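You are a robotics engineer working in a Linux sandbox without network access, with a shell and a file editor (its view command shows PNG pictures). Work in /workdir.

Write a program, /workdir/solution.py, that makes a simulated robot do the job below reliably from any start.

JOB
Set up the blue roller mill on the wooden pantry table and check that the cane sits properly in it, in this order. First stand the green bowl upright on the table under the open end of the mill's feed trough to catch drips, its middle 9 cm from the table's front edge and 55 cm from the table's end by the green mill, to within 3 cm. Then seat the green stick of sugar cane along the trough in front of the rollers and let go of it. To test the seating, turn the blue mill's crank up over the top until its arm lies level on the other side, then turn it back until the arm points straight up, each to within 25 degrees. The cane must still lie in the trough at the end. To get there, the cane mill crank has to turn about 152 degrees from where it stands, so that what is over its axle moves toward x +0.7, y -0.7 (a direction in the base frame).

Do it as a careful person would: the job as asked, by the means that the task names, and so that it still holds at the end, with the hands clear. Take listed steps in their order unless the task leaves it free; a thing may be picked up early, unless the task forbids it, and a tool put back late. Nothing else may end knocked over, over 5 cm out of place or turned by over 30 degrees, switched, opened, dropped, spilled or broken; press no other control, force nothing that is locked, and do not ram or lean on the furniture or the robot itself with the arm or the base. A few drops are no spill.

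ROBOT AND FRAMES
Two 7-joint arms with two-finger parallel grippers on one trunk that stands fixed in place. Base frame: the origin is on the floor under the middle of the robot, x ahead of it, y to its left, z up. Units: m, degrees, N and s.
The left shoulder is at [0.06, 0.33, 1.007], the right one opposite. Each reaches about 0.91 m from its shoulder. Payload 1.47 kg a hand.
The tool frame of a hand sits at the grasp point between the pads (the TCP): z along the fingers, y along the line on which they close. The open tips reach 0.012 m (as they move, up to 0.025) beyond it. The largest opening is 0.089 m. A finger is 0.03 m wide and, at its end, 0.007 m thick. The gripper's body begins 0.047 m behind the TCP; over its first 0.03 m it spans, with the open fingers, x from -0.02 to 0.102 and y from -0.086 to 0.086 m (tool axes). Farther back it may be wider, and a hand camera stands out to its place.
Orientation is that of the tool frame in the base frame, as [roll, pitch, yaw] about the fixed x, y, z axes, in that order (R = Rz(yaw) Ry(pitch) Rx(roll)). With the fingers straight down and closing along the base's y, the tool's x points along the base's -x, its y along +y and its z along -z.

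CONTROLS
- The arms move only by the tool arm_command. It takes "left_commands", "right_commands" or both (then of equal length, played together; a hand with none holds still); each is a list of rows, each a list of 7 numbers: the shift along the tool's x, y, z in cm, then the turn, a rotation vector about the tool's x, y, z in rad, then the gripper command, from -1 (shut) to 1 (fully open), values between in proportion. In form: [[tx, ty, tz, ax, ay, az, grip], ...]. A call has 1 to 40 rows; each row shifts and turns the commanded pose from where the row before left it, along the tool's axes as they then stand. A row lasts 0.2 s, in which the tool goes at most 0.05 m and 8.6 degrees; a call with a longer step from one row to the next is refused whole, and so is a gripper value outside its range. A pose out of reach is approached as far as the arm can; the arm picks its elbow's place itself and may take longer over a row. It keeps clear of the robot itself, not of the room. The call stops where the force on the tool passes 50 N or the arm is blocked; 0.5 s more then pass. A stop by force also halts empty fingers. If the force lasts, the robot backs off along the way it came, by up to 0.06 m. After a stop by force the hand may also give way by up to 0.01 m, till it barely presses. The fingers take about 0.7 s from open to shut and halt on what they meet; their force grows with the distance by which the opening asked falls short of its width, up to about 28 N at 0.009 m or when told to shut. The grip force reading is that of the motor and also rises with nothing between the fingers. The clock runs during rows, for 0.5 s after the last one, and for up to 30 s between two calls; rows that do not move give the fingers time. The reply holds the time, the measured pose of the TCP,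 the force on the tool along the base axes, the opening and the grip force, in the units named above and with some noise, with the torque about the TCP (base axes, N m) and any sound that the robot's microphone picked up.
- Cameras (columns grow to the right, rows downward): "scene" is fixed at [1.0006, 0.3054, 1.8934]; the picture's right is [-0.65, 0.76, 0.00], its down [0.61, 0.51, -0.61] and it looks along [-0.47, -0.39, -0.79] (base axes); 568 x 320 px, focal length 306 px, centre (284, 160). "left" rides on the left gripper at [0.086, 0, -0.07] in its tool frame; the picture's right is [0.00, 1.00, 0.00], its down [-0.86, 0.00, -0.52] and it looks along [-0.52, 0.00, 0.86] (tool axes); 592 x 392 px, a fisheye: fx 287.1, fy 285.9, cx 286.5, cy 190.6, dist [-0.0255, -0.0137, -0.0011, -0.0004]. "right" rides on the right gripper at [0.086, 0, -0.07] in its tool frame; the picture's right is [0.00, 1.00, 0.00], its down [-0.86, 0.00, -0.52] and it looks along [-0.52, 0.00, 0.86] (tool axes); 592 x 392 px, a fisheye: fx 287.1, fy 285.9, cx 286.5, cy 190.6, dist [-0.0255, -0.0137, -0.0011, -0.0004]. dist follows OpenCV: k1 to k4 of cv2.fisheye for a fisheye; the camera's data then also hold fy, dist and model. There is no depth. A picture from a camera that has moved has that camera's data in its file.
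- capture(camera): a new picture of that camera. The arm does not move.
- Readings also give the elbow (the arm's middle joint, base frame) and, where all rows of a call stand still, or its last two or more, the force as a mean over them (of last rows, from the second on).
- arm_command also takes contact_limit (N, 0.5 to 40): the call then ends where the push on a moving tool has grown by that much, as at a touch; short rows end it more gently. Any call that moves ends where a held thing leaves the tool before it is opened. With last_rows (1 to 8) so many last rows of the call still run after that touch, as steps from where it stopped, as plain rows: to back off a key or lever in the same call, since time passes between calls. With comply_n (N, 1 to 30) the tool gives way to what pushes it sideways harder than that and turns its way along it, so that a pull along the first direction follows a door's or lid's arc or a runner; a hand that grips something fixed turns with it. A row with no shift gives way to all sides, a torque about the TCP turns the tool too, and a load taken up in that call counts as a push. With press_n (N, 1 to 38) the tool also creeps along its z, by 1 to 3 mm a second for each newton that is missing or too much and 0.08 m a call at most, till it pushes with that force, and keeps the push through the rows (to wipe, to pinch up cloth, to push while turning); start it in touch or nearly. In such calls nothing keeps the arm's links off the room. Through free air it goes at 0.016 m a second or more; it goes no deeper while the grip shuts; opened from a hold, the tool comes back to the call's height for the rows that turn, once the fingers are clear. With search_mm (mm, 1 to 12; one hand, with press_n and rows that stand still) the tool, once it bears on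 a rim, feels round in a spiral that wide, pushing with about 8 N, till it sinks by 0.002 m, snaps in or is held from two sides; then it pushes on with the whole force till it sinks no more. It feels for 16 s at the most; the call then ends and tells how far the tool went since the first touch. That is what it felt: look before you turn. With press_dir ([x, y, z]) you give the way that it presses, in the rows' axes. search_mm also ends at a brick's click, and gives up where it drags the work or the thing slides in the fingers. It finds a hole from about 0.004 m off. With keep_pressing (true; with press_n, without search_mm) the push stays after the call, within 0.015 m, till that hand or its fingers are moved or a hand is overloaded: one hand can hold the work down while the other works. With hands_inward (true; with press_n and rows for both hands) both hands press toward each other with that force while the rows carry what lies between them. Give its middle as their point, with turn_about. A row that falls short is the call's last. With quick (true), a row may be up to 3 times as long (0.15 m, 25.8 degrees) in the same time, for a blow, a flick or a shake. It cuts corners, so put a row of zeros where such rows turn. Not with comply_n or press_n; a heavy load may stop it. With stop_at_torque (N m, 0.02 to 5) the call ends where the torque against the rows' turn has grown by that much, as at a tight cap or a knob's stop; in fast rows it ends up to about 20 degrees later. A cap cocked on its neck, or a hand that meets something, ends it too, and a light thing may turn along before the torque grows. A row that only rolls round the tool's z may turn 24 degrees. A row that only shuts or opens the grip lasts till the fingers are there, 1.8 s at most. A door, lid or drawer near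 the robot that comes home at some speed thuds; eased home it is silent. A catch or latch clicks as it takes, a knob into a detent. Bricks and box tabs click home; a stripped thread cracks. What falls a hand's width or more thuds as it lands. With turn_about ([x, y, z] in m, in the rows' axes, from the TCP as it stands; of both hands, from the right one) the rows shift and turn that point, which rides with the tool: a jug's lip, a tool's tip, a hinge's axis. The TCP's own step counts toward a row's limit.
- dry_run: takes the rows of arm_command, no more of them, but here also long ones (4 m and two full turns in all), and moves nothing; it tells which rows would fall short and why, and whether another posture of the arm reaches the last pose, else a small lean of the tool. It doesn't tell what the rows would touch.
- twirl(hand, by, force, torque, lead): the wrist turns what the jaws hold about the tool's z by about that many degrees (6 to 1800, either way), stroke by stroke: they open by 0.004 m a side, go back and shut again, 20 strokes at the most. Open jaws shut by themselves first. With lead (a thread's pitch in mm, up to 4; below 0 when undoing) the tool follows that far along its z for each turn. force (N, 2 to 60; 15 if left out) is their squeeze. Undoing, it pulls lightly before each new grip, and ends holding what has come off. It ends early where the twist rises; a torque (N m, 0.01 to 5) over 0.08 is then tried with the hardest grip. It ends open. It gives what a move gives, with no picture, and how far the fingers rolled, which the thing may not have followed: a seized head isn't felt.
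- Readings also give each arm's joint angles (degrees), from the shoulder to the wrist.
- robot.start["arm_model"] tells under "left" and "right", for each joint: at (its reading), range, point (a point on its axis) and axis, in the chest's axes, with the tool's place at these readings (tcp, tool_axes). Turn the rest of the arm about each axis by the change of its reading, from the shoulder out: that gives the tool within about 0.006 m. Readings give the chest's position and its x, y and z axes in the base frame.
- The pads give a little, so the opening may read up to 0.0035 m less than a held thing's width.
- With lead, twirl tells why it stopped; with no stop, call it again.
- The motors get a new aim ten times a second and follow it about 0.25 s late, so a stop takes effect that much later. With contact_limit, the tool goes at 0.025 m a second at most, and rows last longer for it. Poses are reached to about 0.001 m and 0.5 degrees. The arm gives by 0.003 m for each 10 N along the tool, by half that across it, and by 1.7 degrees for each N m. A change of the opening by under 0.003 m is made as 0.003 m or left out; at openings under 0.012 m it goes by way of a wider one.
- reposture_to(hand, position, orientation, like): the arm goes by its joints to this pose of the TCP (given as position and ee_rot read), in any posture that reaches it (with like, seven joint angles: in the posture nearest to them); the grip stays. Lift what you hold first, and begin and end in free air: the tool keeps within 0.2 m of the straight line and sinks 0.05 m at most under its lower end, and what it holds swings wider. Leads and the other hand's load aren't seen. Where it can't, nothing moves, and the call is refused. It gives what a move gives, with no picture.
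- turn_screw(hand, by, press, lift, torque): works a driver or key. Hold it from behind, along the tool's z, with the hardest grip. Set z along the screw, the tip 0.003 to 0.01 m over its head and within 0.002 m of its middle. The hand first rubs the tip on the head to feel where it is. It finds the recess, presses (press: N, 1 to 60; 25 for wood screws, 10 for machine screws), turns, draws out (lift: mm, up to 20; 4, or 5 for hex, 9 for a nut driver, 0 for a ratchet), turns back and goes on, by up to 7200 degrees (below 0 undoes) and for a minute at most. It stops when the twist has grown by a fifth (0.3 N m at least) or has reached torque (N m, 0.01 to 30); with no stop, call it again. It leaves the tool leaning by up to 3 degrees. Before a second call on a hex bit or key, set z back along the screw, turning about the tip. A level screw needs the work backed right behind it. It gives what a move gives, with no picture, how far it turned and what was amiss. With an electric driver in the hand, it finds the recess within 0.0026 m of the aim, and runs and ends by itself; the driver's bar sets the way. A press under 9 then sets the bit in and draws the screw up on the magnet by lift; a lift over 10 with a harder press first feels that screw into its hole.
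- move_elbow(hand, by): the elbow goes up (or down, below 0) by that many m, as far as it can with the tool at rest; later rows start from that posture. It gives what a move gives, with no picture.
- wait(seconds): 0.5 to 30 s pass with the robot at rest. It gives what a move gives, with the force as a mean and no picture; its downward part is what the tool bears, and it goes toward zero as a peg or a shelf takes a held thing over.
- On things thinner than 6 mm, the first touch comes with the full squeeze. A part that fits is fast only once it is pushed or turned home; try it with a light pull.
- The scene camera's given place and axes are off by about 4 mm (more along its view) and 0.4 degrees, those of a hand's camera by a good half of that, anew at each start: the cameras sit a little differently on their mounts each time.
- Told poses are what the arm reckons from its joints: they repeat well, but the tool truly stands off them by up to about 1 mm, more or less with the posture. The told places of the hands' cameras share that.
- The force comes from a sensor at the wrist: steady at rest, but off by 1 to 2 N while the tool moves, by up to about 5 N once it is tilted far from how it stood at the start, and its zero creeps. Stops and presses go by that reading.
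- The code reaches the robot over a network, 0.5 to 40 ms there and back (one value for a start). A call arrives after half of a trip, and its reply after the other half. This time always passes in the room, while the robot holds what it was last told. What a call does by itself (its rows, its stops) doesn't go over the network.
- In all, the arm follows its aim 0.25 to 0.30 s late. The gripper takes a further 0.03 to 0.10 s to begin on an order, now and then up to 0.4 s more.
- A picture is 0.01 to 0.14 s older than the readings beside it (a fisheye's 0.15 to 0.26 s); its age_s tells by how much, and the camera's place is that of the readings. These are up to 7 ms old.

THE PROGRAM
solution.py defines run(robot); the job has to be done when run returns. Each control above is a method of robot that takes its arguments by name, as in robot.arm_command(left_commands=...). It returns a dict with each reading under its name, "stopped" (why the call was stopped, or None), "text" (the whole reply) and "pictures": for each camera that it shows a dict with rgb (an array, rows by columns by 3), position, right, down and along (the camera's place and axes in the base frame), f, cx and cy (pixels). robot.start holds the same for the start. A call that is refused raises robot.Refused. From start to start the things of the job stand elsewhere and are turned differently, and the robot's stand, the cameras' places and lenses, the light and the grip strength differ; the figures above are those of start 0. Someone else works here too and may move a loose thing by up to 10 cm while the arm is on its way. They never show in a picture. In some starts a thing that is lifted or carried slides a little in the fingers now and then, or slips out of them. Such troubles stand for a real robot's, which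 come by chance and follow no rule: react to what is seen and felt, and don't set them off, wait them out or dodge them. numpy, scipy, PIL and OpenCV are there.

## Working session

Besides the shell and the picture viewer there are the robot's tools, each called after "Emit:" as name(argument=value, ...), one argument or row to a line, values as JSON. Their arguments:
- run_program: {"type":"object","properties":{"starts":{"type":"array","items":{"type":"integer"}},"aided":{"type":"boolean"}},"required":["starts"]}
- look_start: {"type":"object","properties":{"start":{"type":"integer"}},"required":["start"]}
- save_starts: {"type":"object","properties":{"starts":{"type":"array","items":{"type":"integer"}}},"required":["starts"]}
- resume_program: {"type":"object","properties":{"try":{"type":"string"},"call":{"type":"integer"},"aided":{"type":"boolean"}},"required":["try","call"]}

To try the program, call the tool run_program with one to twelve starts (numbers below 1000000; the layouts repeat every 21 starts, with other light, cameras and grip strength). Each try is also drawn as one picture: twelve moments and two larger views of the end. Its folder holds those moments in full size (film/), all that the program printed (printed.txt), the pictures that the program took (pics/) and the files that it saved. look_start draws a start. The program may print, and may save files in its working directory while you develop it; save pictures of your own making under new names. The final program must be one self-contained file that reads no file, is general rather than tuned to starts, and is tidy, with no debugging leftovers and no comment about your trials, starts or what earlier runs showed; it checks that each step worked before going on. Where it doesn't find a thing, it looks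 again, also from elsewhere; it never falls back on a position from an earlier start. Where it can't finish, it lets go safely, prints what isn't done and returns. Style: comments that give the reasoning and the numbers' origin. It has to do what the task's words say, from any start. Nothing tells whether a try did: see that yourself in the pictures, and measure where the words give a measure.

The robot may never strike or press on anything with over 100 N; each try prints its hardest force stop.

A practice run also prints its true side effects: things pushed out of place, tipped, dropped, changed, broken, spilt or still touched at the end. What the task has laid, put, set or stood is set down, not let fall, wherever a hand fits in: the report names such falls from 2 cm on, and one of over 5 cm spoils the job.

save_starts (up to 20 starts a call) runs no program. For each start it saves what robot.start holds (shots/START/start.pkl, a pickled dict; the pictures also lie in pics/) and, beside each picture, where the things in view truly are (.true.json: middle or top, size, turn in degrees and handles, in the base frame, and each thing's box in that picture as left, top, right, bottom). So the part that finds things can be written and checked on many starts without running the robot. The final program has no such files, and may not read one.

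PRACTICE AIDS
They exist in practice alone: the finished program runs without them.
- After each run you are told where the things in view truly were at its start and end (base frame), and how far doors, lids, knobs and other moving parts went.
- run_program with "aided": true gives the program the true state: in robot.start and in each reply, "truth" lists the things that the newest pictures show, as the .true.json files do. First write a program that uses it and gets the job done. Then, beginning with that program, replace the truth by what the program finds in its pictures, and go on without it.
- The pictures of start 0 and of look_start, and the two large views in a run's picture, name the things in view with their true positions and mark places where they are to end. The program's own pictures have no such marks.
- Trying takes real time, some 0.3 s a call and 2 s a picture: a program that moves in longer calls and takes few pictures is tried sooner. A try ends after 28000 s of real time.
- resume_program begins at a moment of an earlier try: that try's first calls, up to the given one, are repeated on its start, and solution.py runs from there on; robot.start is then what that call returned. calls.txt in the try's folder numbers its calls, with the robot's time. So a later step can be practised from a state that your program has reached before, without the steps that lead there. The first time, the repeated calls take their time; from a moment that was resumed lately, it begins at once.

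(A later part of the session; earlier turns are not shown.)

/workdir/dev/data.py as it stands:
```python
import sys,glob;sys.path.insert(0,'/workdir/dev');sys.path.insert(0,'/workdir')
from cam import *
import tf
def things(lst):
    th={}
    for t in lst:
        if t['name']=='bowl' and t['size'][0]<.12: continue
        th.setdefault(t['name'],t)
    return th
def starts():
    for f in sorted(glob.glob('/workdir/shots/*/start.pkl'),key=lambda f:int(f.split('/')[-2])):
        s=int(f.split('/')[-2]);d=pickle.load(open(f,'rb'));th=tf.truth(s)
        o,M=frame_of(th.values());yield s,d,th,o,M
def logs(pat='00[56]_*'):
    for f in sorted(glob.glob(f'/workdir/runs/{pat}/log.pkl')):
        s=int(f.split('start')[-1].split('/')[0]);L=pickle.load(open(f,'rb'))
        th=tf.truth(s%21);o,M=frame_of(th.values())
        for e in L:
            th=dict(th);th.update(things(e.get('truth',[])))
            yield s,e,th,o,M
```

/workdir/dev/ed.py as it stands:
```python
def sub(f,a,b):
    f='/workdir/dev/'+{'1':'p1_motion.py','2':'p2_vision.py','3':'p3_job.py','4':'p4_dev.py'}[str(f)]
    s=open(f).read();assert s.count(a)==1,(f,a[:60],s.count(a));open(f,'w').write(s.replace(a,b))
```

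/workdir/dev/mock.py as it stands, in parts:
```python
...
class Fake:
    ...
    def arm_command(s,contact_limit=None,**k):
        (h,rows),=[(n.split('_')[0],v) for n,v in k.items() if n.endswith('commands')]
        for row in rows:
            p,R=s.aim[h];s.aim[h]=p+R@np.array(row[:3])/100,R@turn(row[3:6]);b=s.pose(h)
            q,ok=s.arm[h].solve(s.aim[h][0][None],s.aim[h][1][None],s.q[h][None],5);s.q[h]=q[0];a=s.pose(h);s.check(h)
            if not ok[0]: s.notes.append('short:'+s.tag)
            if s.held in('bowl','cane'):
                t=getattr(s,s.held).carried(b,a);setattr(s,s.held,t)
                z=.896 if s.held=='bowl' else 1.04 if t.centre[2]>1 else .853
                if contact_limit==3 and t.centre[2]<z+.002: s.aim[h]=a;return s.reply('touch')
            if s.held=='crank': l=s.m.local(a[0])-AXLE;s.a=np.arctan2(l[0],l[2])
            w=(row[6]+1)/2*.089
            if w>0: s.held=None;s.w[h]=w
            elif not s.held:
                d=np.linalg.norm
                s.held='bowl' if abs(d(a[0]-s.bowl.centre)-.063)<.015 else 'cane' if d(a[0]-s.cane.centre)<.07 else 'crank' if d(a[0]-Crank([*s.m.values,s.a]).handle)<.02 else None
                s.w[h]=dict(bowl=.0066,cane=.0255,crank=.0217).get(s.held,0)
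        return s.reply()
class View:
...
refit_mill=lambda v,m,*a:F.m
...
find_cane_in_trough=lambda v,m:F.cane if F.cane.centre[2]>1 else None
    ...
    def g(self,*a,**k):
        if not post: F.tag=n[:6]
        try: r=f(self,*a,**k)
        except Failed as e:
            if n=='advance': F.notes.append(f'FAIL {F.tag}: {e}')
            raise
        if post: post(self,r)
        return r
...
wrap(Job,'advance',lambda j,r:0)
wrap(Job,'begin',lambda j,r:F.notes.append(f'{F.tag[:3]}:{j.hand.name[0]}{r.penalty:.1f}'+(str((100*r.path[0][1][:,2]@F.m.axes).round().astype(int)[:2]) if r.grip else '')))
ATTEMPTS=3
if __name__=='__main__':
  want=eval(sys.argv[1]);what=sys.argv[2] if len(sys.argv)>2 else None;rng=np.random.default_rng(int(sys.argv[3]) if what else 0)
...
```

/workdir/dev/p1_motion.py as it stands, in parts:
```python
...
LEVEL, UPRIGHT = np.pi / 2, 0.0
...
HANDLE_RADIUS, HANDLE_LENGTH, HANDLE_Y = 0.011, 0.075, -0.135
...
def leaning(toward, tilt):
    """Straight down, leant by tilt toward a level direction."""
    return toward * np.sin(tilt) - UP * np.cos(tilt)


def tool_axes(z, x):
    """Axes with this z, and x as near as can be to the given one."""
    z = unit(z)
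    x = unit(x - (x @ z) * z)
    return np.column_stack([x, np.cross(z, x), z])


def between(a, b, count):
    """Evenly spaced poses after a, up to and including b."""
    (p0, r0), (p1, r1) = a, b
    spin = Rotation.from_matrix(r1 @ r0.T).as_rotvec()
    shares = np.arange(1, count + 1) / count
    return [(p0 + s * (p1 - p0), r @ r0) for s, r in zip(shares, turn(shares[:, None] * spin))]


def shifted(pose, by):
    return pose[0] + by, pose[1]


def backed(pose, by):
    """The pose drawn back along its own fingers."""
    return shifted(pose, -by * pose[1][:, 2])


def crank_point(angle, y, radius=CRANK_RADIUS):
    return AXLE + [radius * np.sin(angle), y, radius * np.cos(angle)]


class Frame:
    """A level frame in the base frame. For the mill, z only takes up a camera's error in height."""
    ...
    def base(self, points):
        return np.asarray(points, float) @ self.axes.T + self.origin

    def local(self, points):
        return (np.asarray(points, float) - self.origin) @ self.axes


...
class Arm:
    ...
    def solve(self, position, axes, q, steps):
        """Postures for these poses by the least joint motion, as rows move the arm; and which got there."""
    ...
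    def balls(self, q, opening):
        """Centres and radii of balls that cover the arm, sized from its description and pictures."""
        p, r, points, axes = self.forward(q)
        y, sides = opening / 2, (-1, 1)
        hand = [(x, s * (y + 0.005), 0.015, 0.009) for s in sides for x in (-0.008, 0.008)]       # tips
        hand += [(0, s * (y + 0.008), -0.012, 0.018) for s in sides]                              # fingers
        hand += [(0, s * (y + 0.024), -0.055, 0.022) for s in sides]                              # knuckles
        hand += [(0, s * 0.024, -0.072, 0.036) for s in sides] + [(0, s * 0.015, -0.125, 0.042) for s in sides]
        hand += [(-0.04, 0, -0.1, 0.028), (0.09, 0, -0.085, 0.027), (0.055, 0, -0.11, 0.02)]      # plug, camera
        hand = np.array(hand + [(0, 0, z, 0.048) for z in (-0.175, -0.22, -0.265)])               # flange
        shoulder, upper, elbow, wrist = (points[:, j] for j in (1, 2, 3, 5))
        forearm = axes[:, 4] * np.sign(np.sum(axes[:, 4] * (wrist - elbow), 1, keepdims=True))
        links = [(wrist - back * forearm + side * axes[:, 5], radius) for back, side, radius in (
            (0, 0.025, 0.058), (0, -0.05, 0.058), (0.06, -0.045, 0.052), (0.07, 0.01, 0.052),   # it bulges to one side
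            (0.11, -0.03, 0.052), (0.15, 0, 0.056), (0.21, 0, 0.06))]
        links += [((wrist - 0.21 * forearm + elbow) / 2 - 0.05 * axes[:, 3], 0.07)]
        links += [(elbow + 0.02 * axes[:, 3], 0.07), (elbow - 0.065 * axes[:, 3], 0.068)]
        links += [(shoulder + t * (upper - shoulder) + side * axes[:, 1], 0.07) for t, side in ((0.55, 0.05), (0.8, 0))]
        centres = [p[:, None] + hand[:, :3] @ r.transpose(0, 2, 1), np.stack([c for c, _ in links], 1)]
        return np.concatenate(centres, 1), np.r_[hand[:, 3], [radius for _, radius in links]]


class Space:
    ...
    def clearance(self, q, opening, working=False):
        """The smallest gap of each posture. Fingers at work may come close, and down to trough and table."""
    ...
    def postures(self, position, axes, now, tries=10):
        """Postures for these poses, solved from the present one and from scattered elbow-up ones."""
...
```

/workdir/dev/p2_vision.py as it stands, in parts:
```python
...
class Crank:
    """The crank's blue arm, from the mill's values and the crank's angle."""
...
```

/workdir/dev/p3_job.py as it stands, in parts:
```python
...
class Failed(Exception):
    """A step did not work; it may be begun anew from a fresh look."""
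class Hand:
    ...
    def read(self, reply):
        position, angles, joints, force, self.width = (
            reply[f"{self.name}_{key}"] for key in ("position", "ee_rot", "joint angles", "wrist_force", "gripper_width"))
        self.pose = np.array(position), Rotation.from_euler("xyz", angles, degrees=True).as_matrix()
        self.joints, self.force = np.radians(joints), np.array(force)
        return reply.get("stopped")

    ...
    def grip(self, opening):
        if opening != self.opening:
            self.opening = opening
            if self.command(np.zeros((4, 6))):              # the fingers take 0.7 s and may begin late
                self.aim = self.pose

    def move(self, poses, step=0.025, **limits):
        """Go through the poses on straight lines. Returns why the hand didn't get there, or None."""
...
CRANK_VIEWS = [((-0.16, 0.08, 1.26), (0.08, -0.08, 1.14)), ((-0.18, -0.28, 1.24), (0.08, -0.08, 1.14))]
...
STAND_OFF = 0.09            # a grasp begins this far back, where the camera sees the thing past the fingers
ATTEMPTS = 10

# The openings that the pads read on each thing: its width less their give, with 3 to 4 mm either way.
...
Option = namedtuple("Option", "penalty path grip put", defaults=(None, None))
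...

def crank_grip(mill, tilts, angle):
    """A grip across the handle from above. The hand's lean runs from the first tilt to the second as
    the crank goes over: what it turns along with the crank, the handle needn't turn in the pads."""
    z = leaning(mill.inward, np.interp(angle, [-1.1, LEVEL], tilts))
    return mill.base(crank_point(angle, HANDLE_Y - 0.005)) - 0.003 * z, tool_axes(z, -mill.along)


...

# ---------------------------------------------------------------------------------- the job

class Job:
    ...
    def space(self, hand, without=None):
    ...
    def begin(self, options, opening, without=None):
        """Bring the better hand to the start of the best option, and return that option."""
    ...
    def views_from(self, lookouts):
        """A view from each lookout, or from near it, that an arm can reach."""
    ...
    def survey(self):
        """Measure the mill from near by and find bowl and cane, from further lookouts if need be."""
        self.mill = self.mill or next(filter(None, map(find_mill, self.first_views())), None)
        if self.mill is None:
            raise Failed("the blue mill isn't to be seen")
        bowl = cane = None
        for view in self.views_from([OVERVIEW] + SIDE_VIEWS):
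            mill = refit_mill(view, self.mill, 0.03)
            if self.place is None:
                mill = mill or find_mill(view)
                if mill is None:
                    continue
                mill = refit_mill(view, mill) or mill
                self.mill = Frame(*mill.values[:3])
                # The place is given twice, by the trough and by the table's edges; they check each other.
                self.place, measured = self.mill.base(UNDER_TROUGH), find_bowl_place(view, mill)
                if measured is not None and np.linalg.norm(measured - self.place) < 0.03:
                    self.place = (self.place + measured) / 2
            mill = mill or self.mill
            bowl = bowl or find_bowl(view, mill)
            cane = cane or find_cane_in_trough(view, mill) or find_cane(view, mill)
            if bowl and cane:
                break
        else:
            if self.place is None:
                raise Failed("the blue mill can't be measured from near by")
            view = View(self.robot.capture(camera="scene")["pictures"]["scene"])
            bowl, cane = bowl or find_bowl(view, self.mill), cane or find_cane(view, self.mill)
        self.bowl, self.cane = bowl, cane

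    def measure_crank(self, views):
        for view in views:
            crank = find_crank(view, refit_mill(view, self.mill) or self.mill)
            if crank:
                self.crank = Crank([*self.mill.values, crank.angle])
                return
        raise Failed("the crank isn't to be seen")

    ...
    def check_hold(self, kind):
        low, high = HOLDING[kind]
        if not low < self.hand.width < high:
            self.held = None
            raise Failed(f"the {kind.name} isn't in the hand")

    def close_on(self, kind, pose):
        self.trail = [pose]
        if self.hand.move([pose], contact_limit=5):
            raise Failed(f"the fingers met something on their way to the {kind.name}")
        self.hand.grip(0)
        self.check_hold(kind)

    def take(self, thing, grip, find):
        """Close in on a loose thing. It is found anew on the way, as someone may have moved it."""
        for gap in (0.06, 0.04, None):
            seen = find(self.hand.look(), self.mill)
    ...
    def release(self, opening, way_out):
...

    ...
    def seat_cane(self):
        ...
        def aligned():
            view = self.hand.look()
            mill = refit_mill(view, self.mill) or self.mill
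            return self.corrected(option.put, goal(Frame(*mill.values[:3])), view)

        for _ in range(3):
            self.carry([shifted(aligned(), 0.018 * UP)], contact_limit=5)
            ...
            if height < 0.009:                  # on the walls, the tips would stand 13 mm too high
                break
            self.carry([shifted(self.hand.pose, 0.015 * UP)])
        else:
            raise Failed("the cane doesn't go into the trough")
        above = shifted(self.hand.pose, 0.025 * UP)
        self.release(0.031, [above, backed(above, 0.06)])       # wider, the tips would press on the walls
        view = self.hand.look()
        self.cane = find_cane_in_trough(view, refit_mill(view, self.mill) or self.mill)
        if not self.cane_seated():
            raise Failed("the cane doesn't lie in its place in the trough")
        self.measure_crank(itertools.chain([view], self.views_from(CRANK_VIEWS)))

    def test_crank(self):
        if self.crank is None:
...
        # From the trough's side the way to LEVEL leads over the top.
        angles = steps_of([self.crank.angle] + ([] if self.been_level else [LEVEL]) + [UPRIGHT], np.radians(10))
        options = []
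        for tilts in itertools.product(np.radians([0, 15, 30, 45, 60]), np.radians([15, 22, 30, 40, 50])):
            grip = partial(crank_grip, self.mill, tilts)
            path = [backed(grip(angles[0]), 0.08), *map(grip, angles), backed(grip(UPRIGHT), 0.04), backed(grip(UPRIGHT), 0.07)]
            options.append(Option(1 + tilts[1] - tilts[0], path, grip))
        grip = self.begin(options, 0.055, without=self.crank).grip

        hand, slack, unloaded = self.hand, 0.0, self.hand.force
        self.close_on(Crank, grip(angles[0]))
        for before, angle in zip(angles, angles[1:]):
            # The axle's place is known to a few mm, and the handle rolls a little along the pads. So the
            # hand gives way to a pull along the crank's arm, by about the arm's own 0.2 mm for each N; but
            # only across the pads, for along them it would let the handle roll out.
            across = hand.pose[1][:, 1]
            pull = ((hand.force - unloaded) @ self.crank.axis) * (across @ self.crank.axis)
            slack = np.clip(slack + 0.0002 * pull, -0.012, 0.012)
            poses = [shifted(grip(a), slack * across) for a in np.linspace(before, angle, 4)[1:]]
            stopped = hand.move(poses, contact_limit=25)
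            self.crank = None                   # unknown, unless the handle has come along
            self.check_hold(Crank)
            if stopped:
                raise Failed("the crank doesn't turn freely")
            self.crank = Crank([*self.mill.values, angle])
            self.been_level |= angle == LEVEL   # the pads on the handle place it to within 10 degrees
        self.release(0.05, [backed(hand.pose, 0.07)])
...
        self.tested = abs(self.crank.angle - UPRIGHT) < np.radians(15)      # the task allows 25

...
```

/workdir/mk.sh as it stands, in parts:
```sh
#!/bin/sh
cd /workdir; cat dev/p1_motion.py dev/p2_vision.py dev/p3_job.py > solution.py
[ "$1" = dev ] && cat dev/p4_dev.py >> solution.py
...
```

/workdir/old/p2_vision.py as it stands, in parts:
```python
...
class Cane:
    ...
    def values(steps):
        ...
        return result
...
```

```bash
cd /workdir; for s in 0 2 10 20; do echo "== $s"; awk '/^test_crank/{f=1} f' runs/008_start$s/log.txt | grep -v "^ choose\|^ route" | cut -c1-150 | sed 's/ arm r / /' | head -48; done
```

```text
== 0
test_crank
  #51 rep r t=80.1 p [-119    2 1237] F [0.1 0.  0.1] w 0.0308  
  #52 rep r t=81.9 p [ -52 -142 1220] F [-0.1 -0.4  0.6] w 0.0308  
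  #53 t=83.4 p [ -52 -142 1219] F [-0.1 -0.1  0.3] w 0.0549  
 begin right pen 1.17 z[ 50.   0. -86.] q[ 41.  -4. -19.  88. -29.  84. 157.] (1.1s)
  #54 t=87.1 p [ -11 -142 1149] F [ 0.  -0.1  0.2] w 0.0549  
  #55 t=88.9 p [ -11 -142 1149] F [-0.1 -0.4  0.3] w 0.0217  
  #56 t=90.4 p [   0 -142 1170] F [-3.5 -3.5 -0.6] w 0.0217  
  #57 t=91.9 p [  17 -142 1187] F [-3.3 -2.4 -0.8] w 0.0217  
  #58 t=93.4 p [  37 -142 1202] F [-2.7 -1.  -0.6] w 0.0217  
  #59 t=94.9 p [  59 -142 1214] F [-2.2  0.5 -0.4] w 0.0217  
  #60 t=96.4 p [  82 -142 1222] F [-2.5  1.1 -1. ] w 0.0217  
  #61 t=98.0 p [ 107 -142 1226] F [-2.5  1.4 -0.7] w 0.0217  
  #62 t=99.5 p [ 131 -142 1226] F [-2.8  1.1 -0.3] w 0.0217  
  #63 t=101.0 p [ 155 -142 1222] F [-2.4  1.7 -0.5] w 0.0217  
  #64 t=102.5 p [ 178 -142 1214] F [-2.6  2.9  0.1] w 0.0217  
  #65 t=104.0 p [ 199 -142 1203] F [-1.1  3.   1.4] w 0.0217  
  #66 t=105.5 p [ 219 -142 1189] F [-0.1  3.7  2.3] w 0.0213  
  #67 t=107.0 p [ 236 -142 1174] F [2.5 5.  4.7] w 0.0213  
  #68 t=108.5 p [ 252 -142 1155] F [5.2 5.4 5.7] w 0.0224  
  #69 t=110.1 p [ 265 -142 1135] F [11.   8.6  7.6] w 0.0227  
  #70 t=111.5 p [ 274 -142 1113] F [16.1 11.   6.9] w 0.0231  
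  #71 t=113.0 p [ 281 -142 1088] F [22.8 13.1  5.2] w 0.0231  
  #72 t=114.6 p [ 276 -142 1109] F [2.8 5.7 0.1] w 0.022  
  #73 t=116.2 p [ 269 -142 1129] F [-3.7  1.6 -3.8] w 0.0252  
  #74 t=117.7 p [ 259 -142 1147] F [-8.6 -1.6 -7. ] w 0.0248  
  #75 t=119.1 p [ 245 -142 1163] F [-8.6 -1.3 -9.8] w 0.0234  
  #76 t=120.6 p [ 228 -142 1176] F [ -9.1  -2.1 -12.9] w 0.022  
  #77 t=122.1 p [ 209 -142 1187] F [ -7.3  -1.8 -15.6] w 0.0171  
  #78 t=123.6 p [ 187 -142 1196] F [ -5.6  -2.6 -21.8] w 0.0161  
FAILED the crank isn't in the hand
  #79 t=125.6 p [ 186 -142 1196] F [ 0.  -0.3  0.2] w 0.036  
  #80 t=128.1 p [ 150 -141 1245] F [ 0.4 -0.2  0. ] w 0.036  
survey
  #81 rep r t=133.2 p [ -74    5 1345] F [-0.1 -0.   0.7] w 0.036  
  #82 rep r t=135.2 p [-151    8 1200] F [ 0.2 -0.5  0.4] w 0.036  
  #83 t=136.9 p [-151    9 1200] F [-0.1 -0.3  0.2] w 0.0886  
 begin right pen 0.00 z[ 11.  16. -98.] q[  30.   22.   -6.   51.   -0.   96. -110.] (1.0s)
  #85 pic13 right t=137.9 B[-110  -11  868]t0 C[   9   -1 1040]y0h31 K17.7
 survey mill[-3.8 -1.8] -0.3 place[-109.8   -8.4] bowl [-114  -13  896]ax[  0   0 100] cane [  10   -3 1044]ax[100  -1   0] (1.9s)
test_crank
measure_crank
  #86 rep r t=141.8 p [-121   -9 1129] F [ 0.1 -0.1  0.2] w 0.0886  
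  #87 rep r t=144.2 p [-107    2 1203] F [-0.1 -0.2  0.2] w 0.0886  
 begin right pen 2.00 z[ 99. -12.  -9.] q[ 39.  21.   8.  85. -85.  98.  53.] (0.7s)
  #89 pic14 right t=145.2 B[-110  -11  868]t0 C[   9   -1 1040]y0h31 K17.7
 measure_crank 17.2 (1.3s)
  #90 rep r t=148.3 p [  73 -116 1265] F [ 0.4 -0.8  1. ] w 0.0886  
== 2
test_crank
  #51 rep r t=86.6 p [-100  -11 1211] F [-0.2 -0.2  0.5] w 0.0308  
  #52 rep r t=88.1 p [ -46 -141 1218] F [-0.4 -0.8  0.2] w 0.0308  
  #53 t=89.6 p [ -46 -141 1218] F [-0.3 -1.   0.2] w 0.0547  
 begin right pen 1.00 z[ 50.  -0. -87.] q[  9. -13.   6.  97. -25.  80. 151.] (1.3s)
  #54 t=93.4 p [  -6 -141 1148] F [-0.3 -1.   0.4] w 0.0547  
  #55 t=95.2 p [  -7 -141 1149] F [-2.7 -2.   0.7] w 0.0217  
  #56 t=96.8 p [   6 -141 1168] F [-4.5 -1.1 -0.2] w 0.0217  
  #57 t=98.3 p [  23 -141 1187] F [-3.5 -1.3 -0.6] w 0.0217  
  #58 t=99.9 p [  42 -141 1202] F [-2.8  0.1 -1. ] w 0.0217  
  #59 t=101.4 p [  65 -141 1214] F [-2.9 -0.9 -0.8] w 0.0217  
  #60 t=103.0 p [  89 -141 1221] F [-2.5  0.1 -1.1] w 0.0217  
  #61 t=104.6 p [ 113 -141 1225] F [-2.7  0.4 -0.8] w 0.0217  
  #62 t=106.1 p [ 137 -140 1224] F [-2.8  0.7  0. ] w 0.0217  
  #63 t=107.7 p [ 161 -141 1220] F [-2.8  0.2 -0.5] w 0.0217  
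  #64 t=109.3 p [ 184 -141 1212] F [-3.1 -0.  -0.9] w 0.0217  
  #65 t=110.8 p [ 206 -141 1200] F [-3.4  0.7 -0.8] w 0.0217  
  #66 t=112.4 p [ 225 -141 1186] F [-3.   0.6  0.4] w 0.0213  
  #67 t=114.0 p [ 241 -141 1168] F [-3.3  0.6  0.7] w 0.0213  
  #68 t=115.5 p [ 255 -141 1148] F [2.1 2.8 4. ] w 0.0213  
  #69 t=117.1 p [ 267 -141 1126] F [3.6 3.3 3.6] w 0.0217  
  #70 t=118.7 p [ 275 -141 1102] F [8.1 5.4 3.6] w 0.0224  
  #71 t=120.2 p [ 279 -141 1077] F [13.4  7.2  2.4] w 0.0232  
  #72 t=121.8 p [ 276 -141 1099] F [-1.9  1.5 -2.1] w 0.0224  
  #73 t=123.3 p [ 269 -141 1121] F [-6.  -1.6 -3.8] w 0.0236  
  #74 t=124.8 p [ 259 -141 1141] F [-5.6 -0.5 -5.5] w 0.0243  
  #75 t=126.3 p [ 246 -141 1158] F [-8.3 -2.3 -8.1] w 0.0251  
  #76 t=127.8 p [ 229 -141 1173] F [ -7.8  -2.6 -10. ] w 0.0236  
  #77 t=129.4 p [ 210 -141 1185] F [ -6.6  -3.3 -12.3] w 0.0224  
  #78 t=131.1 p [ 187 -141 1195] F [ -5.8  -3.1 -17.1] w 0.022  
  #79 t=132.7 p [ 165 -141 1200] F [ -3.   -2.5 -24. ] w 0.0205  
  #80 t=134.2 p [ 140 -141 1204] F [  1.1  -2.1 -28.3] w 0.0209  
FAILED the crank doesn't turn freely
  #81 t=135.8 p [ 138 -141 1218] F [-0.4 -0.8  0.4] w 0.041  
  #82 t=139.3 p [ 105 -143 1285] F [-0.4 -0.8  0.2] w 0.041  
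survey
  #83 rep r t=142.5 p [ -15 -103 1382] F [-0.1 -0.1  0.5] w 0.041  
  #84 rep r t=146.8 p [-144    9 1201] F [0.1 0.1 0.3] w 0.041  
  #85 t=148.6 p [-144    9 1201] F [0.1 0.  0.3] w 0.0889  
 begin right pen 0.00 z[ 11.  16. -98.] q[  14.   10.   11.   70.   -5.   90. -110.] (1.2s)
  #87 pic13 right t=149.6 B[-104   -6  868]t0 C[  15   -1 1040]y0h31 K1.9
 survey mill[ 2.6 -1.2] -0.2 place[-104.3   -8. ] bowl [-104   -8  896]ax[  0   0 100] cane [  22   -1 1040]ax[100  -1   0] (1.8s)
test_crank
measure_crank
  #88 rep r t=152.9 p [-122   -6 1133] F [-0.6 -1.4  0.4] w 0.0889  
  #89 rep r t=155.4 p [-101    3 1203] F [-1.6 -1.4  1.3] w 0.0889  
 begin right pen 2.00 z[ 99. -12.  -9.] q[ 34.  10.  11.  99. -84.  96.  56.] (0.4s)
  #91 pic14 right t=156.4 B[-104   -6  868]t0 C[  15   -1 1040]y0h31 K1.9
== 10
test_crank
  #63 rep r t=101.0 p [ -96  -70 1184] F [-0.9 -0.8  0.1] w 0.0308  
  #64 rep r t=102.5 p [ -84 -140 1190] F [-1.2 -0.8  0.6] w 0.0308  
  #65 t=104.1 p [ -84 -140 1190] F [-1.3 -0.9  0.7] w 0.0547  
 begin right pen 0.21 z[ 86.   0. -51.] q[-24. -55.  29. 141. -24.  48. 148.] (1.8s)
  #66 t=107.9 p [ -15 -140 1150] F [-1.6 -0.8  0.4] w 0.0547  
  #67 t=109.7 p [ -15 -140 1150] F [-1.9 -0.8  0.3] w 0.0216  
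  #68 t=111.3 p [  -2 -140 1170] F [-3.9  0.9 -0.9] w 0.0216  
  #69 t=112.9 p [  16 -140 1188] F [-2.5  0.7 -1.4] w 0.0216  
  #70 t=114.4 p [  35 -140 1203] F [-2.   0.4 -0.4] w 0.0216  
  #71 t=116.0 p [  56 -140 1214] F [-3.6  0.9 -0.2] w 0.0216  
  #72 t=117.6 p [  80 -140 1222] F [-3.   0.9 -0.5] w 0.0216  
  #73 t=119.2 p [ 105 -140 1226] F [-2.3  1.  -0.5] w 0.0216  
  #74 t=120.8 p [ 129 -140 1226] F [-2.2  1.8  1.4] w 0.0216  
  #75 t=122.3 p [ 153 -140 1223] F [-2.5  2.1  1.1] w 0.0216  
  #76 t=123.9 p [ 177 -140 1215] F [-1.7  2.1  2.7] w 0.0216  
  #77 t=125.5 p [ 199 -139 1204] F [-0.7  2.8  3.1] w 0.0212  
  #78 t=127.1 p [ 219 -140 1190] F [0.4 2.8 3.4] w 0.0216  
  #79 t=128.7 p [ 236 -139 1172] F [2.1 3.3 4.3] w 0.0212  
  #80 t=130.2 p [ 251 -140 1152] F [3.9 3.9 4.3] w 0.0212  
  #81 t=131.8 p [ 263 -139 1130] F [3.8 4.1 3. ] w 0.0212  
  #82 t=133.4 p [ 271 -139 1106] F [8.4 5.4 3.3] w 0.0212  
  #83 t=135.0 p [ 275 -139 1081] F [8.2 5.1 2.3] w 0.0216  
  #84 t=136.6 p [ 272 -140 1101] F [-2.9  1.5 -3.3] w 0.0221  
  #85 t=138.1 p [ 266 -140 1123] F [-3.9  2.1 -3.6] w 0.0223  
  #86 t=139.7 p [ 256 -140 1143] F [-4.6  1.9 -4.9] w 0.0228  
  #87 t=141.2 p [ 243 -139 1162] F [-3.2  1.6 -5.9] w 0.0232  
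  #88 t=142.7 p [ 227 -140 1178] F [-4.1  1.8 -7.5] w 0.0237  
  #89 t=144.3 p [ 207 -140 1192] F [-3.1  2.1 -8.7] w 0.0237  
  #90 t=145.9 p [ 186 -140 1202] F [ -3.    0.9 -10.6] w 0.0239  
  #91 t=147.5 p [ 163 -140 1208] F [ -3.    1.3 -15.7] w 0.0237  
  #92 t=149.1 p [ 139 -140 1211] F [  0.5   3.  -18.4] w 0.0237  
  #93 t=150.7 p [ 114 -140 1209] F [  4.3   4.7 -22.4] w 0.0232  
  #94 t=153.0 p [ 113 -140 1210] F [-0.6 -1.   0.1] w 0.0497  
  #95 t=154.2 p [  68 -139 1263] F [-0.6 -0.9  0.1] w 0.0497  
measure_crank
  #96 rep r t=157.9 p [ -31  -23 1307] F [-0.4 -0.8 -0.2] w 0.0497  
  #97 rep r t=161.7 p [-107   10 1247] F [-0.6 -0.9  0.8] w 0.0497  
  #98 t=163.5 p [-107   10 1247] F [-0.6 -1.   0.9] w 0.0888  
 begin right pen 0.78 z[ 51. -55. -66.] q[  41.   28.   -9.   44.  -46.  129. -138.] (0.8s)
  #100 pic16 right t=164.6 B[-112    1  868]t0 C[  10    0 1040]y0h31 K-8.3
 measure_crank -7.2 (2.2s)
survey
  #101 rep r t=167.9 p [-154    9 1201] F [-0.1 -0.5 -0.1] w 0.0888  
 begin right pen 0.00 z[ 11.  16. -98.] q[  23.  -10.   -3.   92.   -2.   87. -115.] (0.2s)
  #103 pic17 right t=169.0 B[-112    1  868]t0 C[  10    0 1040]y0h31 K-8.3
 survey mill[-6.9 -0.1] -0.1 place[-112.9    0.5] bowl [-118    2  896]ax[  0   0 100] cane [   8    0 1045]ax[100  -1   0] (0.8s)
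== 20
test_crank
  #52 rep r t=88.7 p [-102  -75 1208] F [ 0.6 -0.1 -0.5] w 0.0308  
  #53 rep r t=90.5 p [ -52 -143 1218] F [-0.   0.4 -0.4] w 0.0308  
  #54 t=92.0 p [ -53 -142 1218] F [-0.1  0.5 -0.3] w 0.055  
 begin right pen 1.17 z[ 50.   0. -87.] q[ 15.  -4.   5.  88. -27.  83. 155.] (1.4s)
  #55 t=95.7 p [ -12 -141 1148] F [-0.   0.6  0.1] w 0.055  
  #56 t=97.4 p [ -12 -141 1148] F [2.4 1.4 0.1] w 0.0215  
  #57 t=99.0 p [   0 -141 1170] F [-3.9 -0.9 -0.9] w 0.0215  
  #58 t=100.5 p [  16 -142 1187] F [-2.8 -0.5 -0.8] w 0.0215  
  #59 t=102.0 p [  36 -142 1202] F [-2.3 -0.2 -1.5] w 0.0215  
  #60 t=103.5 p [  58 -141 1214] F [-2.4 -0.7 -0.9] w 0.0215  
  #61 t=105.0 p [  82 -141 1222] F [-2.1  0.8 -0.4] w 0.0215  
  #62 t=106.6 p [ 106 -141 1225] F [-2.5  0.1 -1.4] w 0.0215  
  #63 t=108.1 p [ 130 -141 1225] F [-2.2  0.2 -1. ] w 0.0215  
  #64 t=109.6 p [ 155 -141 1222] F [-1.8 -0.4 -1.1] w 0.0211  
  #65 t=111.1 p [ 178 -141 1214] F [-0.5 -0.2  1.4] w 0.0211  
  #66 t=112.6 p [ 200 -141 1203] F [0.4 1.4 2.8] w 0.0211  
  #67 t=114.2 p [ 221 -141 1189] F [1.2 0.8 3.8] w 0.0211  
  #68 t=115.7 p [ 239 -141 1172] F [4.8 3.1 5.5] w 0.0218  
  #69 t=117.2 p [ 254 -141 1153] F [6.9 4.2 5.4] w 0.0226  
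  #70 t=118.7 p [ 267 -141 1132] F [12.4  6.   6.4] w 0.023  
  #71 t=120.2 p [ 277 -141 1109] F [16.   7.1  5. ] w 0.0238  
  #72 t=121.7 p [ 283 -141 1085] F [22.3 10.9  4.2] w 0.0238  
  #73 t=123.2 p [ 278 -141 1107] F [8.2 4.4 0.6] w 0.0246  
  #74 t=124.7 p [ 270 -141 1130] F [-1.3 -0.9 -2.1] w 0.0257  
  #75 t=126.2 p [ 259 -141 1147] F [-8.3 -4.3 -7.2] w 0.0238  
  #76 t=127.6 p [ 246 -141 1162] F [ -9.4  -6.7 -10.5] w 0.0218  
  #77 t=129.1 p [ 229 -140 1176] F [ -7.9  -4.4 -14.4] w 0.0164  
FAILED the crank isn't in the hand
  #78 t=131.5 p [ 229 -140 1176] F [ 0.2  0.8 -0.4] w 0.0363  
  #79 t=134.1 p [ 192 -140 1224] F [ 0.2  0.8 -0.6] w 0.0363  
survey
  #80 rep r t=137.9 p [  11 -147 1413] F [0.8 0.4 0.2] w 0.0363  
  #81 rep r t=141.8 p [-151    7 1200] F [-0.   0.1 -0.1] w 0.0363  
  #82 t=143.6 p [-152    7 1200] F [-0.   0.1 -0.2] w 0.0889  
 begin right pen 0.00 z[ 11.  16. -98.] q[  39.   22.  -22.   53.    6.   95. -113.] (1.5s)
  #84 pic13 right t=144.6 B[-108   -5  868]t0 C[   6   -1 1040]y0h31 K36.1
 survey mill[-4.9 -1.9] 0.2 place[-109.    -6.7] bowl [-109   -6  896]ax[  0   0 100] cane [  11   -2 1046]ax[100   0   0] (2.0s)
test_crank
measure_crank
  #85 rep r t=148.2 p [-129  -22 1169] F [-0.   1.1 -1. ] w 0.0889  
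  #86 rep r t=150.2 p [-109    1 1203] F [ 0.7  1.4 -1. ] w 0.0889  
 begin right pen 2.00 z[ 99. -12.  -9.] q[ 45.  20.   1.  86. -83.  96.  53.] (0.3s)
  #88 pic14 right t=151.2 B[-108   -5  868]t0 C[   6   -1 1040]y0h31 K36.1
 measure_crank 37.6 (1.6s)
  #89 rep r t=155.0 p [ 158 -142 1257] F [ 0.1  0.8 -0.5] w 0.0889  
  #90 t=156.8 p [ 158 -141 1257] F [ 0.4  0.9 -0.5] w 0.055  
 begin right pen 0.48 z[ 65.  -0. -76.] q[  6.  19.  -6.  59. -27.  74. 138.] (0.2s)
```

```bash
cd /workdir && python3 - <<'E'
import sys;sys.path.insert(0,'dev')
from ed import sub
s=open('dev/p3_job.py').read()
a=s.index("def crank_grip(");b=s.index("# ---------------------------------------------------------------------------------- the job")
s=s[:a]+'''def crank_strokes(mill, tilts, stops):
    """The crank's way through these angles as strokes, each a list of angles and a list of poses.

    The handle is fast on its arm and rolls out of pads that don't turn with it, while the wall
    keeps the hand from turning the whole way. So the hand turns along for one stroke and then takes
    a new hold. Its mean lean runs from the first tilt at the trough's side to the second at the wall.
    """
    strokes = []
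    for start, stop in zip(stops, stops[1:]):
        ends = np.linspace(start, stop, 2 + int(abs(stop - start) / STROKE))
        for first, last in zip(ends, ends[1:]):
            angles, middle = np.linspace(first, last, 4), (first + last) / 2
            leans = np.interp(middle, [-LEVEL / 2, LEVEL], tilts) + middle - angles
            strokes.append((angles, [(mill.base(crank_point(angle, HANDLE_Y - 0.005)),
                                      tool_axes(leaning(mill.inward, lean), -mill.along))
                                     for angle, lean in zip(angles, leans)]))
    return strokes


'''+s[b:]
a=s.index("        # From the trough's side the way to LEVEL");b=s.index("        self.measure_crank(self.views_from(CRANK_VIEWS))\n        self.tested")
s=s[:a]+'''        # From the trough's side the way to LEVEL leads over the top.
        stops = [self.crank.angle] + ([] if self.been_level else [LEVEL]) + [UPRIGHT]
        options = []
        for tilts in itertools.product(np.radians([-15, 0, 15, 30, 45]), np.radians([30, 38, 46, 54])):
            strokes = crank_strokes(self.mill, tilts, stops)
            path = [pose for _, poses in strokes for pose in between(poses[0], poses[0], 1) + poses[1:]]
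            options.append(Option(0, [backed(path[0], 0.08), *path, backed(path[-1], 0.07)], strokes))
        strokes = self.begin(options, 0.055, without=self.crank).grip

        hand, slack = self.hand, np.zeros(3)
        for angles, poses in strokes:
            unloaded = self.close_on(Crank, shifted(poses[0], slack))
            for angle, pose in zip(angles[1:], poses[1:]):
                # The axle's place is known to a few mm only. So the hand gives way to any pull along
                # the crank's arm, by about the robot arm's own 0.2 mm for each N.
                slack += 0.0002 * ((hand.force - unloaded) @ self.crank.axis) * self.crank.axis
                slack /= max(1, np.linalg.norm(slack) / 0.01)
                stopped = hand.move([shifted(pose, slack)], contact_limit=25)
                self.crank = None               # unknown, unless the handle has come along
                self.check_hold(Crank)
                if stopped:
                    raise Failed("the crank doesn't turn freely")
                self.crank = Crank([*self.mill.values, angle])
            self.been_level |= angles[-1] == LEVEL      # the pads on the handle place it to within 10 degrees
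            hand.grip(0.038)                    # 8 mm to each side; the crank stays by its own friction
        self.release(0.05, [backed(hand.pose, 0.07)])
'''+s[b:]
s=s.replace("path = [pose for _, poses in strokes for pose in between(poses[0], poses[0], 1) + poses[1:]]","path = [pose for _, poses in strokes for pose in poses]")
open('dev/p3_job.py','w').write(s)
sub(3,"""    def close_on(self, kind, pose):
        self.trail = [pose]
        if self.hand.move([pose], contact_limit=5):
            raise Failed(f"the fingers met something on their way to the {kind.name}")
        self.hand.grip(0)
        self.check_hold(kind)
""","""    def close_on(self, kind, pose):
        \"\"\"Take hold at this pose. Returns what the force sensor read there with the hand still empty.\"\"\"
        self.trail = [pose]
        if self.hand.move([pose], contact_limit=5):
            raise Failed(f"the fingers met something on their way to the {kind.name}")
        unloaded = self.hand.force
        self.hand.grip(0)
        self.check_hold(kind)
        return unloaded
""")
sub(3,"ATTEMPTS = 10\n","STROKE = np.radians(33)     # of the crank: the hand's lean can swing that far between wall and reach\nATTEMPTS = 10\n")
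sub(3,"np.linalg.norm(measured - self.place) < 0.03","np.linalg.norm(measured - self.place) < 0.02")
sub(3,"""        self.cane = find_cane_in_trough(view, refit_mill(view, self.mill) or self.mill)
""","""        mill = refit_mill(view, self.mill) or self.mill
        self.mill = Frame(*mill.values[:3])     # seen from this near, it is good to 2 mm
        self.cane = find_cane_in_trough(view, mill)
""")
E
sed -i "s/if r.grip else ''/if r.grip else ''/; s/s.held=='bowl' else 1.04/s.held=='bowl' else 1.04/" dev/mock.py
export OMP_NUM_THREADS=1 OPENBLAS_NUM_THREADS=1; (python3 dev/mock.py 'range(0,10)' > /tmp/m1 & python3 dev/mock.py 'range(10,20)' > /tmp/m2; wait); cat /tmp/m1 /tmp/m2 | sed 's/.*Done/Done/; s/sur:r0.0 //'
```

```text
0 B [-20. 142.] C [-137.  220.] Not  sta:r0.0[36 10] sea:r1.2[ 0 50] FAIL test_c: neither arm has room for the next move gap {'sur': 100, 'sta': 22, 'sea': 17} 5s
1 B [ 20. 213.] C [-137.  220.] Not  sta:l0.6[51 14] sea:r1.2[ 0 50] FAIL test_c: neither arm has room for the next move gap {'sur': 97, 'sta': 40, 'sea': 12} 4s
2 B [  8. 231.] C [-137.  221.] Not  sta:r0.0[32 19] sea:r1.1[ 0 37] FAIL test_c: neither arm has room for the next move gap {'sur': 112, 'sta': 33, 'sea': 24} 8s
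3 B [ 19. 181.] C [-137.  221.] Not  sta:r0.0[36 10] sea:r1.1[ 0 37] FAIL test_c: neither arm has room for the next move gap {'sur': 112, 'sta': 33, 'sea': 24} 8s
4 B [ 11. 202.] C [-137.  221.] Not  sta:r0.0[36 10] sea:r1.1[ 0 37] FAIL test_c: neither arm has room for the next move gap {'sur': 112, 'sta': 36, 'sea': 24} 7s
Done sta:r0.0[37  0] sea:r1.1[ 0 37] tes:r0.0[87  0] mea:r2.0 gap {'sur': 95, 'sta': 36, 'sea': 20, 'tes': 47, 'mea': 111} 8s
6 B [  4. 160.] C [-138.  220.] Not  sta:r0.0[36 10] sea:r1.2[ 0 50] FAIL test_c: neither arm has room for the next move gap {'sur': 100, 'sta': 29, 'sea': 17} 8s
7 B [-12. 113.] C [-138.  220.] Not  sta:r0.0[37  0] sea:r1.1[ 0 37] FAIL test_c: neither arm has room for the next move gap {'sur': 109, 'sta': 22, 'sea': 23} 5s
Done sta:r0.0[36 10] sea:r1.2[ 0 50] tes:r0.0[87  0] mea:r0.8 gap {'sur': 120, 'sta': 32, 'sea': 17, 'tes': 47, 'mea': 105} 5s
9 B [-23. 204.] C [-137.  221.] Not  sta:r0.0[32 19] sea:r1.1[ 0 37] FAIL test_c: neither arm has room for the next move gap {'sur': 104, 'sta': 31, 'sea': 21} 6s
Done sta:r0.0[36 10] sea:r1.1[ 0 37] tes:r0.0[87  0] mea:r0.8 gap {'sur': 120, 'sta': 38, 'sea': 18, 'tes': 47, 'mea': 94} 4s
11 B [-19. 248.] C [-137.  221.] Not  sta:r0.0[32 19] sea:r1.1[ 0 37] FAIL test_c: neither arm has room for the next move gap {'sur': 112, 'sta': 37, 'sea': 24} 7s
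12 B [-26. 197.] C [-137.  221.] Not  sta:r0.0[32 19] sea:r1.1[ 0 37] FAIL test_c: neither arm has room for the next move gap {'sur': 112, 'sta': 30, 'sea': 24} 8s
13 B [ 39. 205.] C [-137.  220.] Not  sta:r0.0[36 10] sea:r1.1[ 0 37] FAIL test_c: neither arm has room for the next move gap {'sur': 124, 'sta': 36, 'sea': 28} 5s
Done sta:r0.0[37  0] sea:r1.1[ 0 37] FAIL test_c: neither arm has room for the next move tes:r0.0[71  0] mea:r0.0 gap {'sur': 124, 'sta': 35, 'sea': 21, 'tes': 40, 'mea': 137} 6s
Done sta:r0.0[36 10] sea:r1.1[ 0 37] tes:r0.0[87  0] mea:r0.8 gap {'sur': 120, 'sta': 37, 'sea': 28, 'tes': 47, 'mea': 93} 9s
16 B [-14. 188.] C [-137.  221.] Not  sta:r0.0[36 10] sea:r1.1[ 0 37] FAIL test_c: neither arm has room for the next move gap {'sur': 112, 'sta': 34, 'sea': 24} 8s
Done sta:r0.0[32 19] sea:r1.1[ 0 37] tes:r0.0[87  0] mea:r2.0 gap {'sur': 99, 'sta': 33, 'sea': 29, 'tes': 42, 'mea': 111} 7s
18 B [  8. 134.] C [-137.  221.] Not  sta:r0.0[37  0] sea:r1.1[ 0 37] FAIL test_c: neither arm has room for the next move gap {'sur': 104, 'sta': 28, 'sea': 21} 5s
Done sta:r0.0[ 36 -10] sea:r1.1[ 0 37] tes:r0.0[87  0] mea:r0.8 gap {'sur': 120, 'sta': 23, 'sea': 25, 'tes': 47, 'mea': 95} 6s
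```

```bash
cd /workdir && cat > /tmp/a.py <<'E'
import sys;sys.argv=['x'];exec(open('/workdir/dev/mock.py').read().replace("__name__=='__main__'","False"))
for s,d,th,o,M in starts():
    if s not in(0,2,13,14,10): continue
    F=Fake(d,th,o,M);j=Job(F);j.mill=F.m;j.crank=Crank([*F.m.values,0]);h=j.hands[0];sp=j.space(h,j.crank)
    print('layout',s,'shoulder',F.m.local(h.arm.points[0]).round(2)*100)
    T=np.arange(-30,91,10);print('    ',' '.join(f'{t:4d}' for t in T))
    for a in(-62,-30,0,30,60,75,90):
        P=np.array([F.m.base(crank_point(np.radians(a),-.14))]*len(T));R=np.array([tool_axes(leaning(F.m.inward,np.radians(t)),-F.m.along) for t in T])
        i,q=sp.postures(P,R,h.joints,30);g=sp.clearance(q,.055,True)
        print(f'{a:4d}',' '.join(f'{1000*g[i==k].max():4.0f}' if (i==k).any() else '   -' for k in range(len(T))))
E
python3 /tmp/a.py
```

```text
layout 0 shoulder [-36. -54. 101.]
      -30  -20  -10    0   10   20   30   40   50   60   70   80   90
 -62    -   69   78   82   82   82   84   87   91   95  100   99   94
 -30    -    -    -    -   96  101   96   91   87   84   82   81   81
   0    -    -    -    -    -    -   96   94   92   91   81   72   64
  30    -    -    -    -    -    -   82   81   81   73   64   58   52
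  60    -    -    -    -    -    -   63   56   50   45   38   26   12
  75    -    -    -    -    -    -   52   46   39   24   11    1   -1
  90    -    -    -    -    -    -   46   30   15    5    1   -0   -1
layout 2 shoulder [-35. -49. 101.]
      -30  -20  -10    0   10   20   30   40   50   60   70   80   90
 -62   61   69   78   82   82   82   84   87   91   95  100   99   94
 -30    -    -    -   92   96  101   96   91   87   84   82   81   81
   0    -    -    -    -    -   99   96   94   92   91   81   72   64
  30    -    -    -    -    -    -   82   81   81   73   64   57   52
  60    -    -    -    -    -    -   63   56   50   45   38   26   12
  75    -    -    -    -    -    -   52   46   39   24   11    1   -1
  90    -    -    -    -    -   38   46   30   15    5    1   -0   -1
layout 10 shoulder [-36. -39. 101.]
      -30  -20  -10    0   10   20   30   40   50   60   70   80   90
 -62   61   69   78   82   82   82   84   87   91   95  100   99   94
 -30    -    -   88   92   96  101   96   91   87   84   82   81   81
   0    -    -    -    -  103   99   96   94   92   91   81   72   64
  30    -    -    -    -    -   84   82   81   81   73   64   58   52
  60    -    -    -    -    -   59   63   56   50   45   38   26   12
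  75    -    -    -    -    -   44   52   46   39   24   11    1   -1
  90    -    -    -    -   27   38   46   30   15    5    1   -0   -1
layout 13 shoulder [-41. -34. 101.]
      -30  -20  -10    0   10   20   30   40   50   60   70   80   90
 -62   61   69   78   82   82   82   84   87   91   95   93   99   94
 -30    -    -   88   92   96  101   96   91   87   84   82   81   81
   0    -    -    -    -  103   99   96   94   92   91   81   72   64
  30    -    -    -    -    -   84   82   81   81   73   64   57   53
  60    -    -    -    -    -   59   63   56   50   45   38   26   12
  75    -    -    -    -    -   44   52   46   39   24   11    1   -1
  90    -    -    -    -    -   38   46   30   15    5    1   -0   -1
layout 14 shoulder [-30. -24. 101.]
      -30  -20  -10    0   10   20   30   40   50   60   70   80   90
 -62   61   69   78   82   82   82   84   87   91   86   51   12  -22
 -30   82   84   88   92   96  101   96   91   87   84   82   77   39
   0    -    -  103  108  103   99   96   94   92   91   81   72   64
  30    -    -    -   92   88   84   82   81   81   73   64   57   52
  60    -    -    -   37   47   59   63   56   50   45   38   26   12
  75    -    -    -   22   32   44   52   46   39   24   11    1   -1
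  90    -    -   -4   17   27   38   46   30   15    5    1   -0   -1
```

```bash
cd /workdir && python3 - <<'E'
import sys;sys.path.insert(0,'dev')
from ed import sub
sub(3,"""            path = [pose for _, poses in strokes for pose in poses]
""","""            path = strokes[0][1][:1]
            for _, poses in strokes:
                path += between(path[-1], poses[0], 3) + poses[1:]
""")
sub(3,"HANDLE_Y - 0.005","HANDLE_Y - 0.015")
E
cat > /tmp/a.py <<'E'
import sys;sys.argv=['x'];exec(open('/workdir/dev/mock.py').read().replace("__name__=='__main__'","False"))
for s,d,th,o,M in starts():
    if s not in(0,13,14): continue
    F=Fake(d,th,o,M);j=Job(F);j.mill=F.m;j.crank=Crank([*F.m.values,0]);h=j.hands[0];sp=j.space(h,j.crank)
    for tl in((30,46),(45,46),(45,54),(50,50)):
        st=crank_strokes(F.m,np.radians(tl),[np.radians(-62),LEVEL,0]);path=st[0][1][:1]
        for _,poses in st: path+=between(path[-1],poses[0],3)+poses[1:]
        i,q=sp.postures(path[0][0][None],path[0][1][None],h.joints,10);res=[]
        for q0 in q:
            qq=q0[None];why='ok';tr=[]
            for k,(p,R) in enumerate(path):
                a,ok=h.arm.solve(p[None],R[None],qq,4);g=sp.clearance(a,.055,True)[0]
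                if not ok[0] or g<0 or np.abs(a-qq).max()>.7: why=f'k{k} ok{ok[0]} g{1000*g:.0f} q{np.degrees(a[0]).round()}';break
                qq=a;tr.append(a[0])
            res.append(why+(f' {np.degrees(np.min(tr,0)).round()} {np.degrees(np.max(tr,0)).round()}' if why=='ok' else ''))
        print(s,tl,*res[:4],sep='\n   ')
E
python3 /tmp/a.py
```

```text
0
   (30, 46)
   k12 okFalse g106 q[  7.  39. -27.  23.   7. 105. 125.]
   k12 okFalse g106 q[-11.  43.  57.  21. -59. 112. 137.]
   k12 okFalse g106 q[-168.  -42.  128.   23.   27.  106.  121.]
   k12 okFalse g106 q[  5.  38. -19.  23.   1. 105. 127.]
0
   (45, 46)
   k5 okFalse g106 q[ 16.  39.  -3.  30. 148. -88. -37.]
   k0 okTrue g-19 q[-70. -53.  67. 124.   8.  34. 138.]
   k0 okTrue g-27 q[-78. -69.  67. 123.  35.  41. 119.]
   k0 okTrue g-26 q[-75. -63.  68. 123.  26.  38. 125.]
0
   (45, 54)
   k4 okFalse g98 q[-15.  33.  66.  71. 100. -90.  -3.]
   k0 okTrue g-27 q[-73. -59.  68. 124.  18.  36. 130.]
0
   (50, 50)
   k4 okFalse g103 q[  71.  -15.  -45.  112.  -67.   71. -170.]
   k4 okFalse g104 q[ -81.   28.  119.  111.  -80.   85. -170.]
   k0 okTrue g-37 q[-85. -87.  64. 123.  56.  47. 108.]
   k15 okFalse g94 q[-73.  -1.  79. 100. -64.  50. 170.]
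13
   (30, 46)
   k12 okTrue g106 q[-150.  -19.  110.   69.   15.   86.  101.]
   k13 okFalse g105 q[-116.    8.  102.   86.  -23.   70.  123.]
   ok [-14. -34. -45.  56. -49.  13. 102.] [ 24.  29.   2. 136.  11.  85. 143.]
   k17 okTrue g96 q[-145.  -14.  111.   81.    5.   63.  105.]
13
   (45, 46)
   k6 okFalse g104 q[ -8.  21. -11.  50. 170. -83. -64.]
   k0 okTrue g-21 q[-64. -56.  46. 148.  28.  20. 101.]
   k0 okTrue g-33 q[-72. -63.  51. 146.  47.  26.  87.]
   k0 okTrue g-32 q[-73. -64.  52. 146.  48.  26.  86.]
13
   (45, 54)
   k0 okTrue g-32 q[-69. -60.  50. 147.  40.  23.  92.]
   k0 okTrue g-26 q[-76. -67.  53. 145.  54.  29.  82.]
   k0 okTrue g-21 q[-64. -56.  46. 148.  27.  20. 101.]
   k27 okFalse g46 q[ -1.  10. -32. 102. -77.   9. 170.]
13
   (50, 50)
   k0 okTrue g-27 q[-64. -57.  48. 152.  29.  13. 102.]
   k0 okTrue g-38 q[-82. -78.  57. 146.  72.  33.  73.]
   ok [-58. -50.   6.  77. -74.  11. 117.] [-35.  23.  35. 153.  -7.  59. 169.]
   k0 okTrue g-4 q[-58. -52.  41. 153.   5.  10. 120.]
14
   (30, 46)
   k30 okFalse g50 q[-170.  -13.   86.  111.   13.   42.   90.]
   ok [-168.  -77.   23.   94.    1.    6.   72.] [-109.   -6.   85.  152.   41.   89.   98.]
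   k0 okTrue g-39 q[-69. -67.   5. 153. -16.  53. 119.]
   k0 okTrue g-4 q[-102.  -75.   22.  152.   23.   55.   88.]
14
   (45, 46)
   ok [-169.  -93.   26.  104.   18.    4.   69.] [-111.  -17.   83.  163.   46.   76.   87.]
   ok [-163.  -89.   24.  104.    6.    3.   72.] [-104.   -8.   80.  164.   43.   73.   96.]
   ok [-170.  -94.   27.  104.   20.    4.   67.] [-113.  -19.   83.  162.   49.   77.   86.]
   k30 okFalse g45 q[-170.  -21.   83.  112.   27.   42.   82.]
14
   (45, 54)
   ok [-163.  -91.   25.  107.   22.  -11.   59.] [-108.  -18.   77.  163.   59.   75.   85.]
   ok [-166.  -94.   27.  107.   30.  -11.   48.] [-114.  -17.   78.  162.   65.   77.   80.]
   k0 okTrue g-12 q[-100.  -88.   28.  164.   32.   41.   86.]
   k0 okTrue g-63 q[-69. -78.   6. 165. -26.  39. 127.]
14
   (50, 50)
   ok [-168.  -98.   27.  109.   30.   -3.   57.] [-112.  -22.   79.  166.   59.   73.   79.]
   k30 okFalse g32 q[-170.  -35.   79.  114.   48.   44.   68.]
   k47 okFalse g96 q[-170.   66.  142.  127.  -86.   84.  152.]
   k0 okTrue g-74 q[-85. -85.  20. 170.   6.  31. 106.]
```

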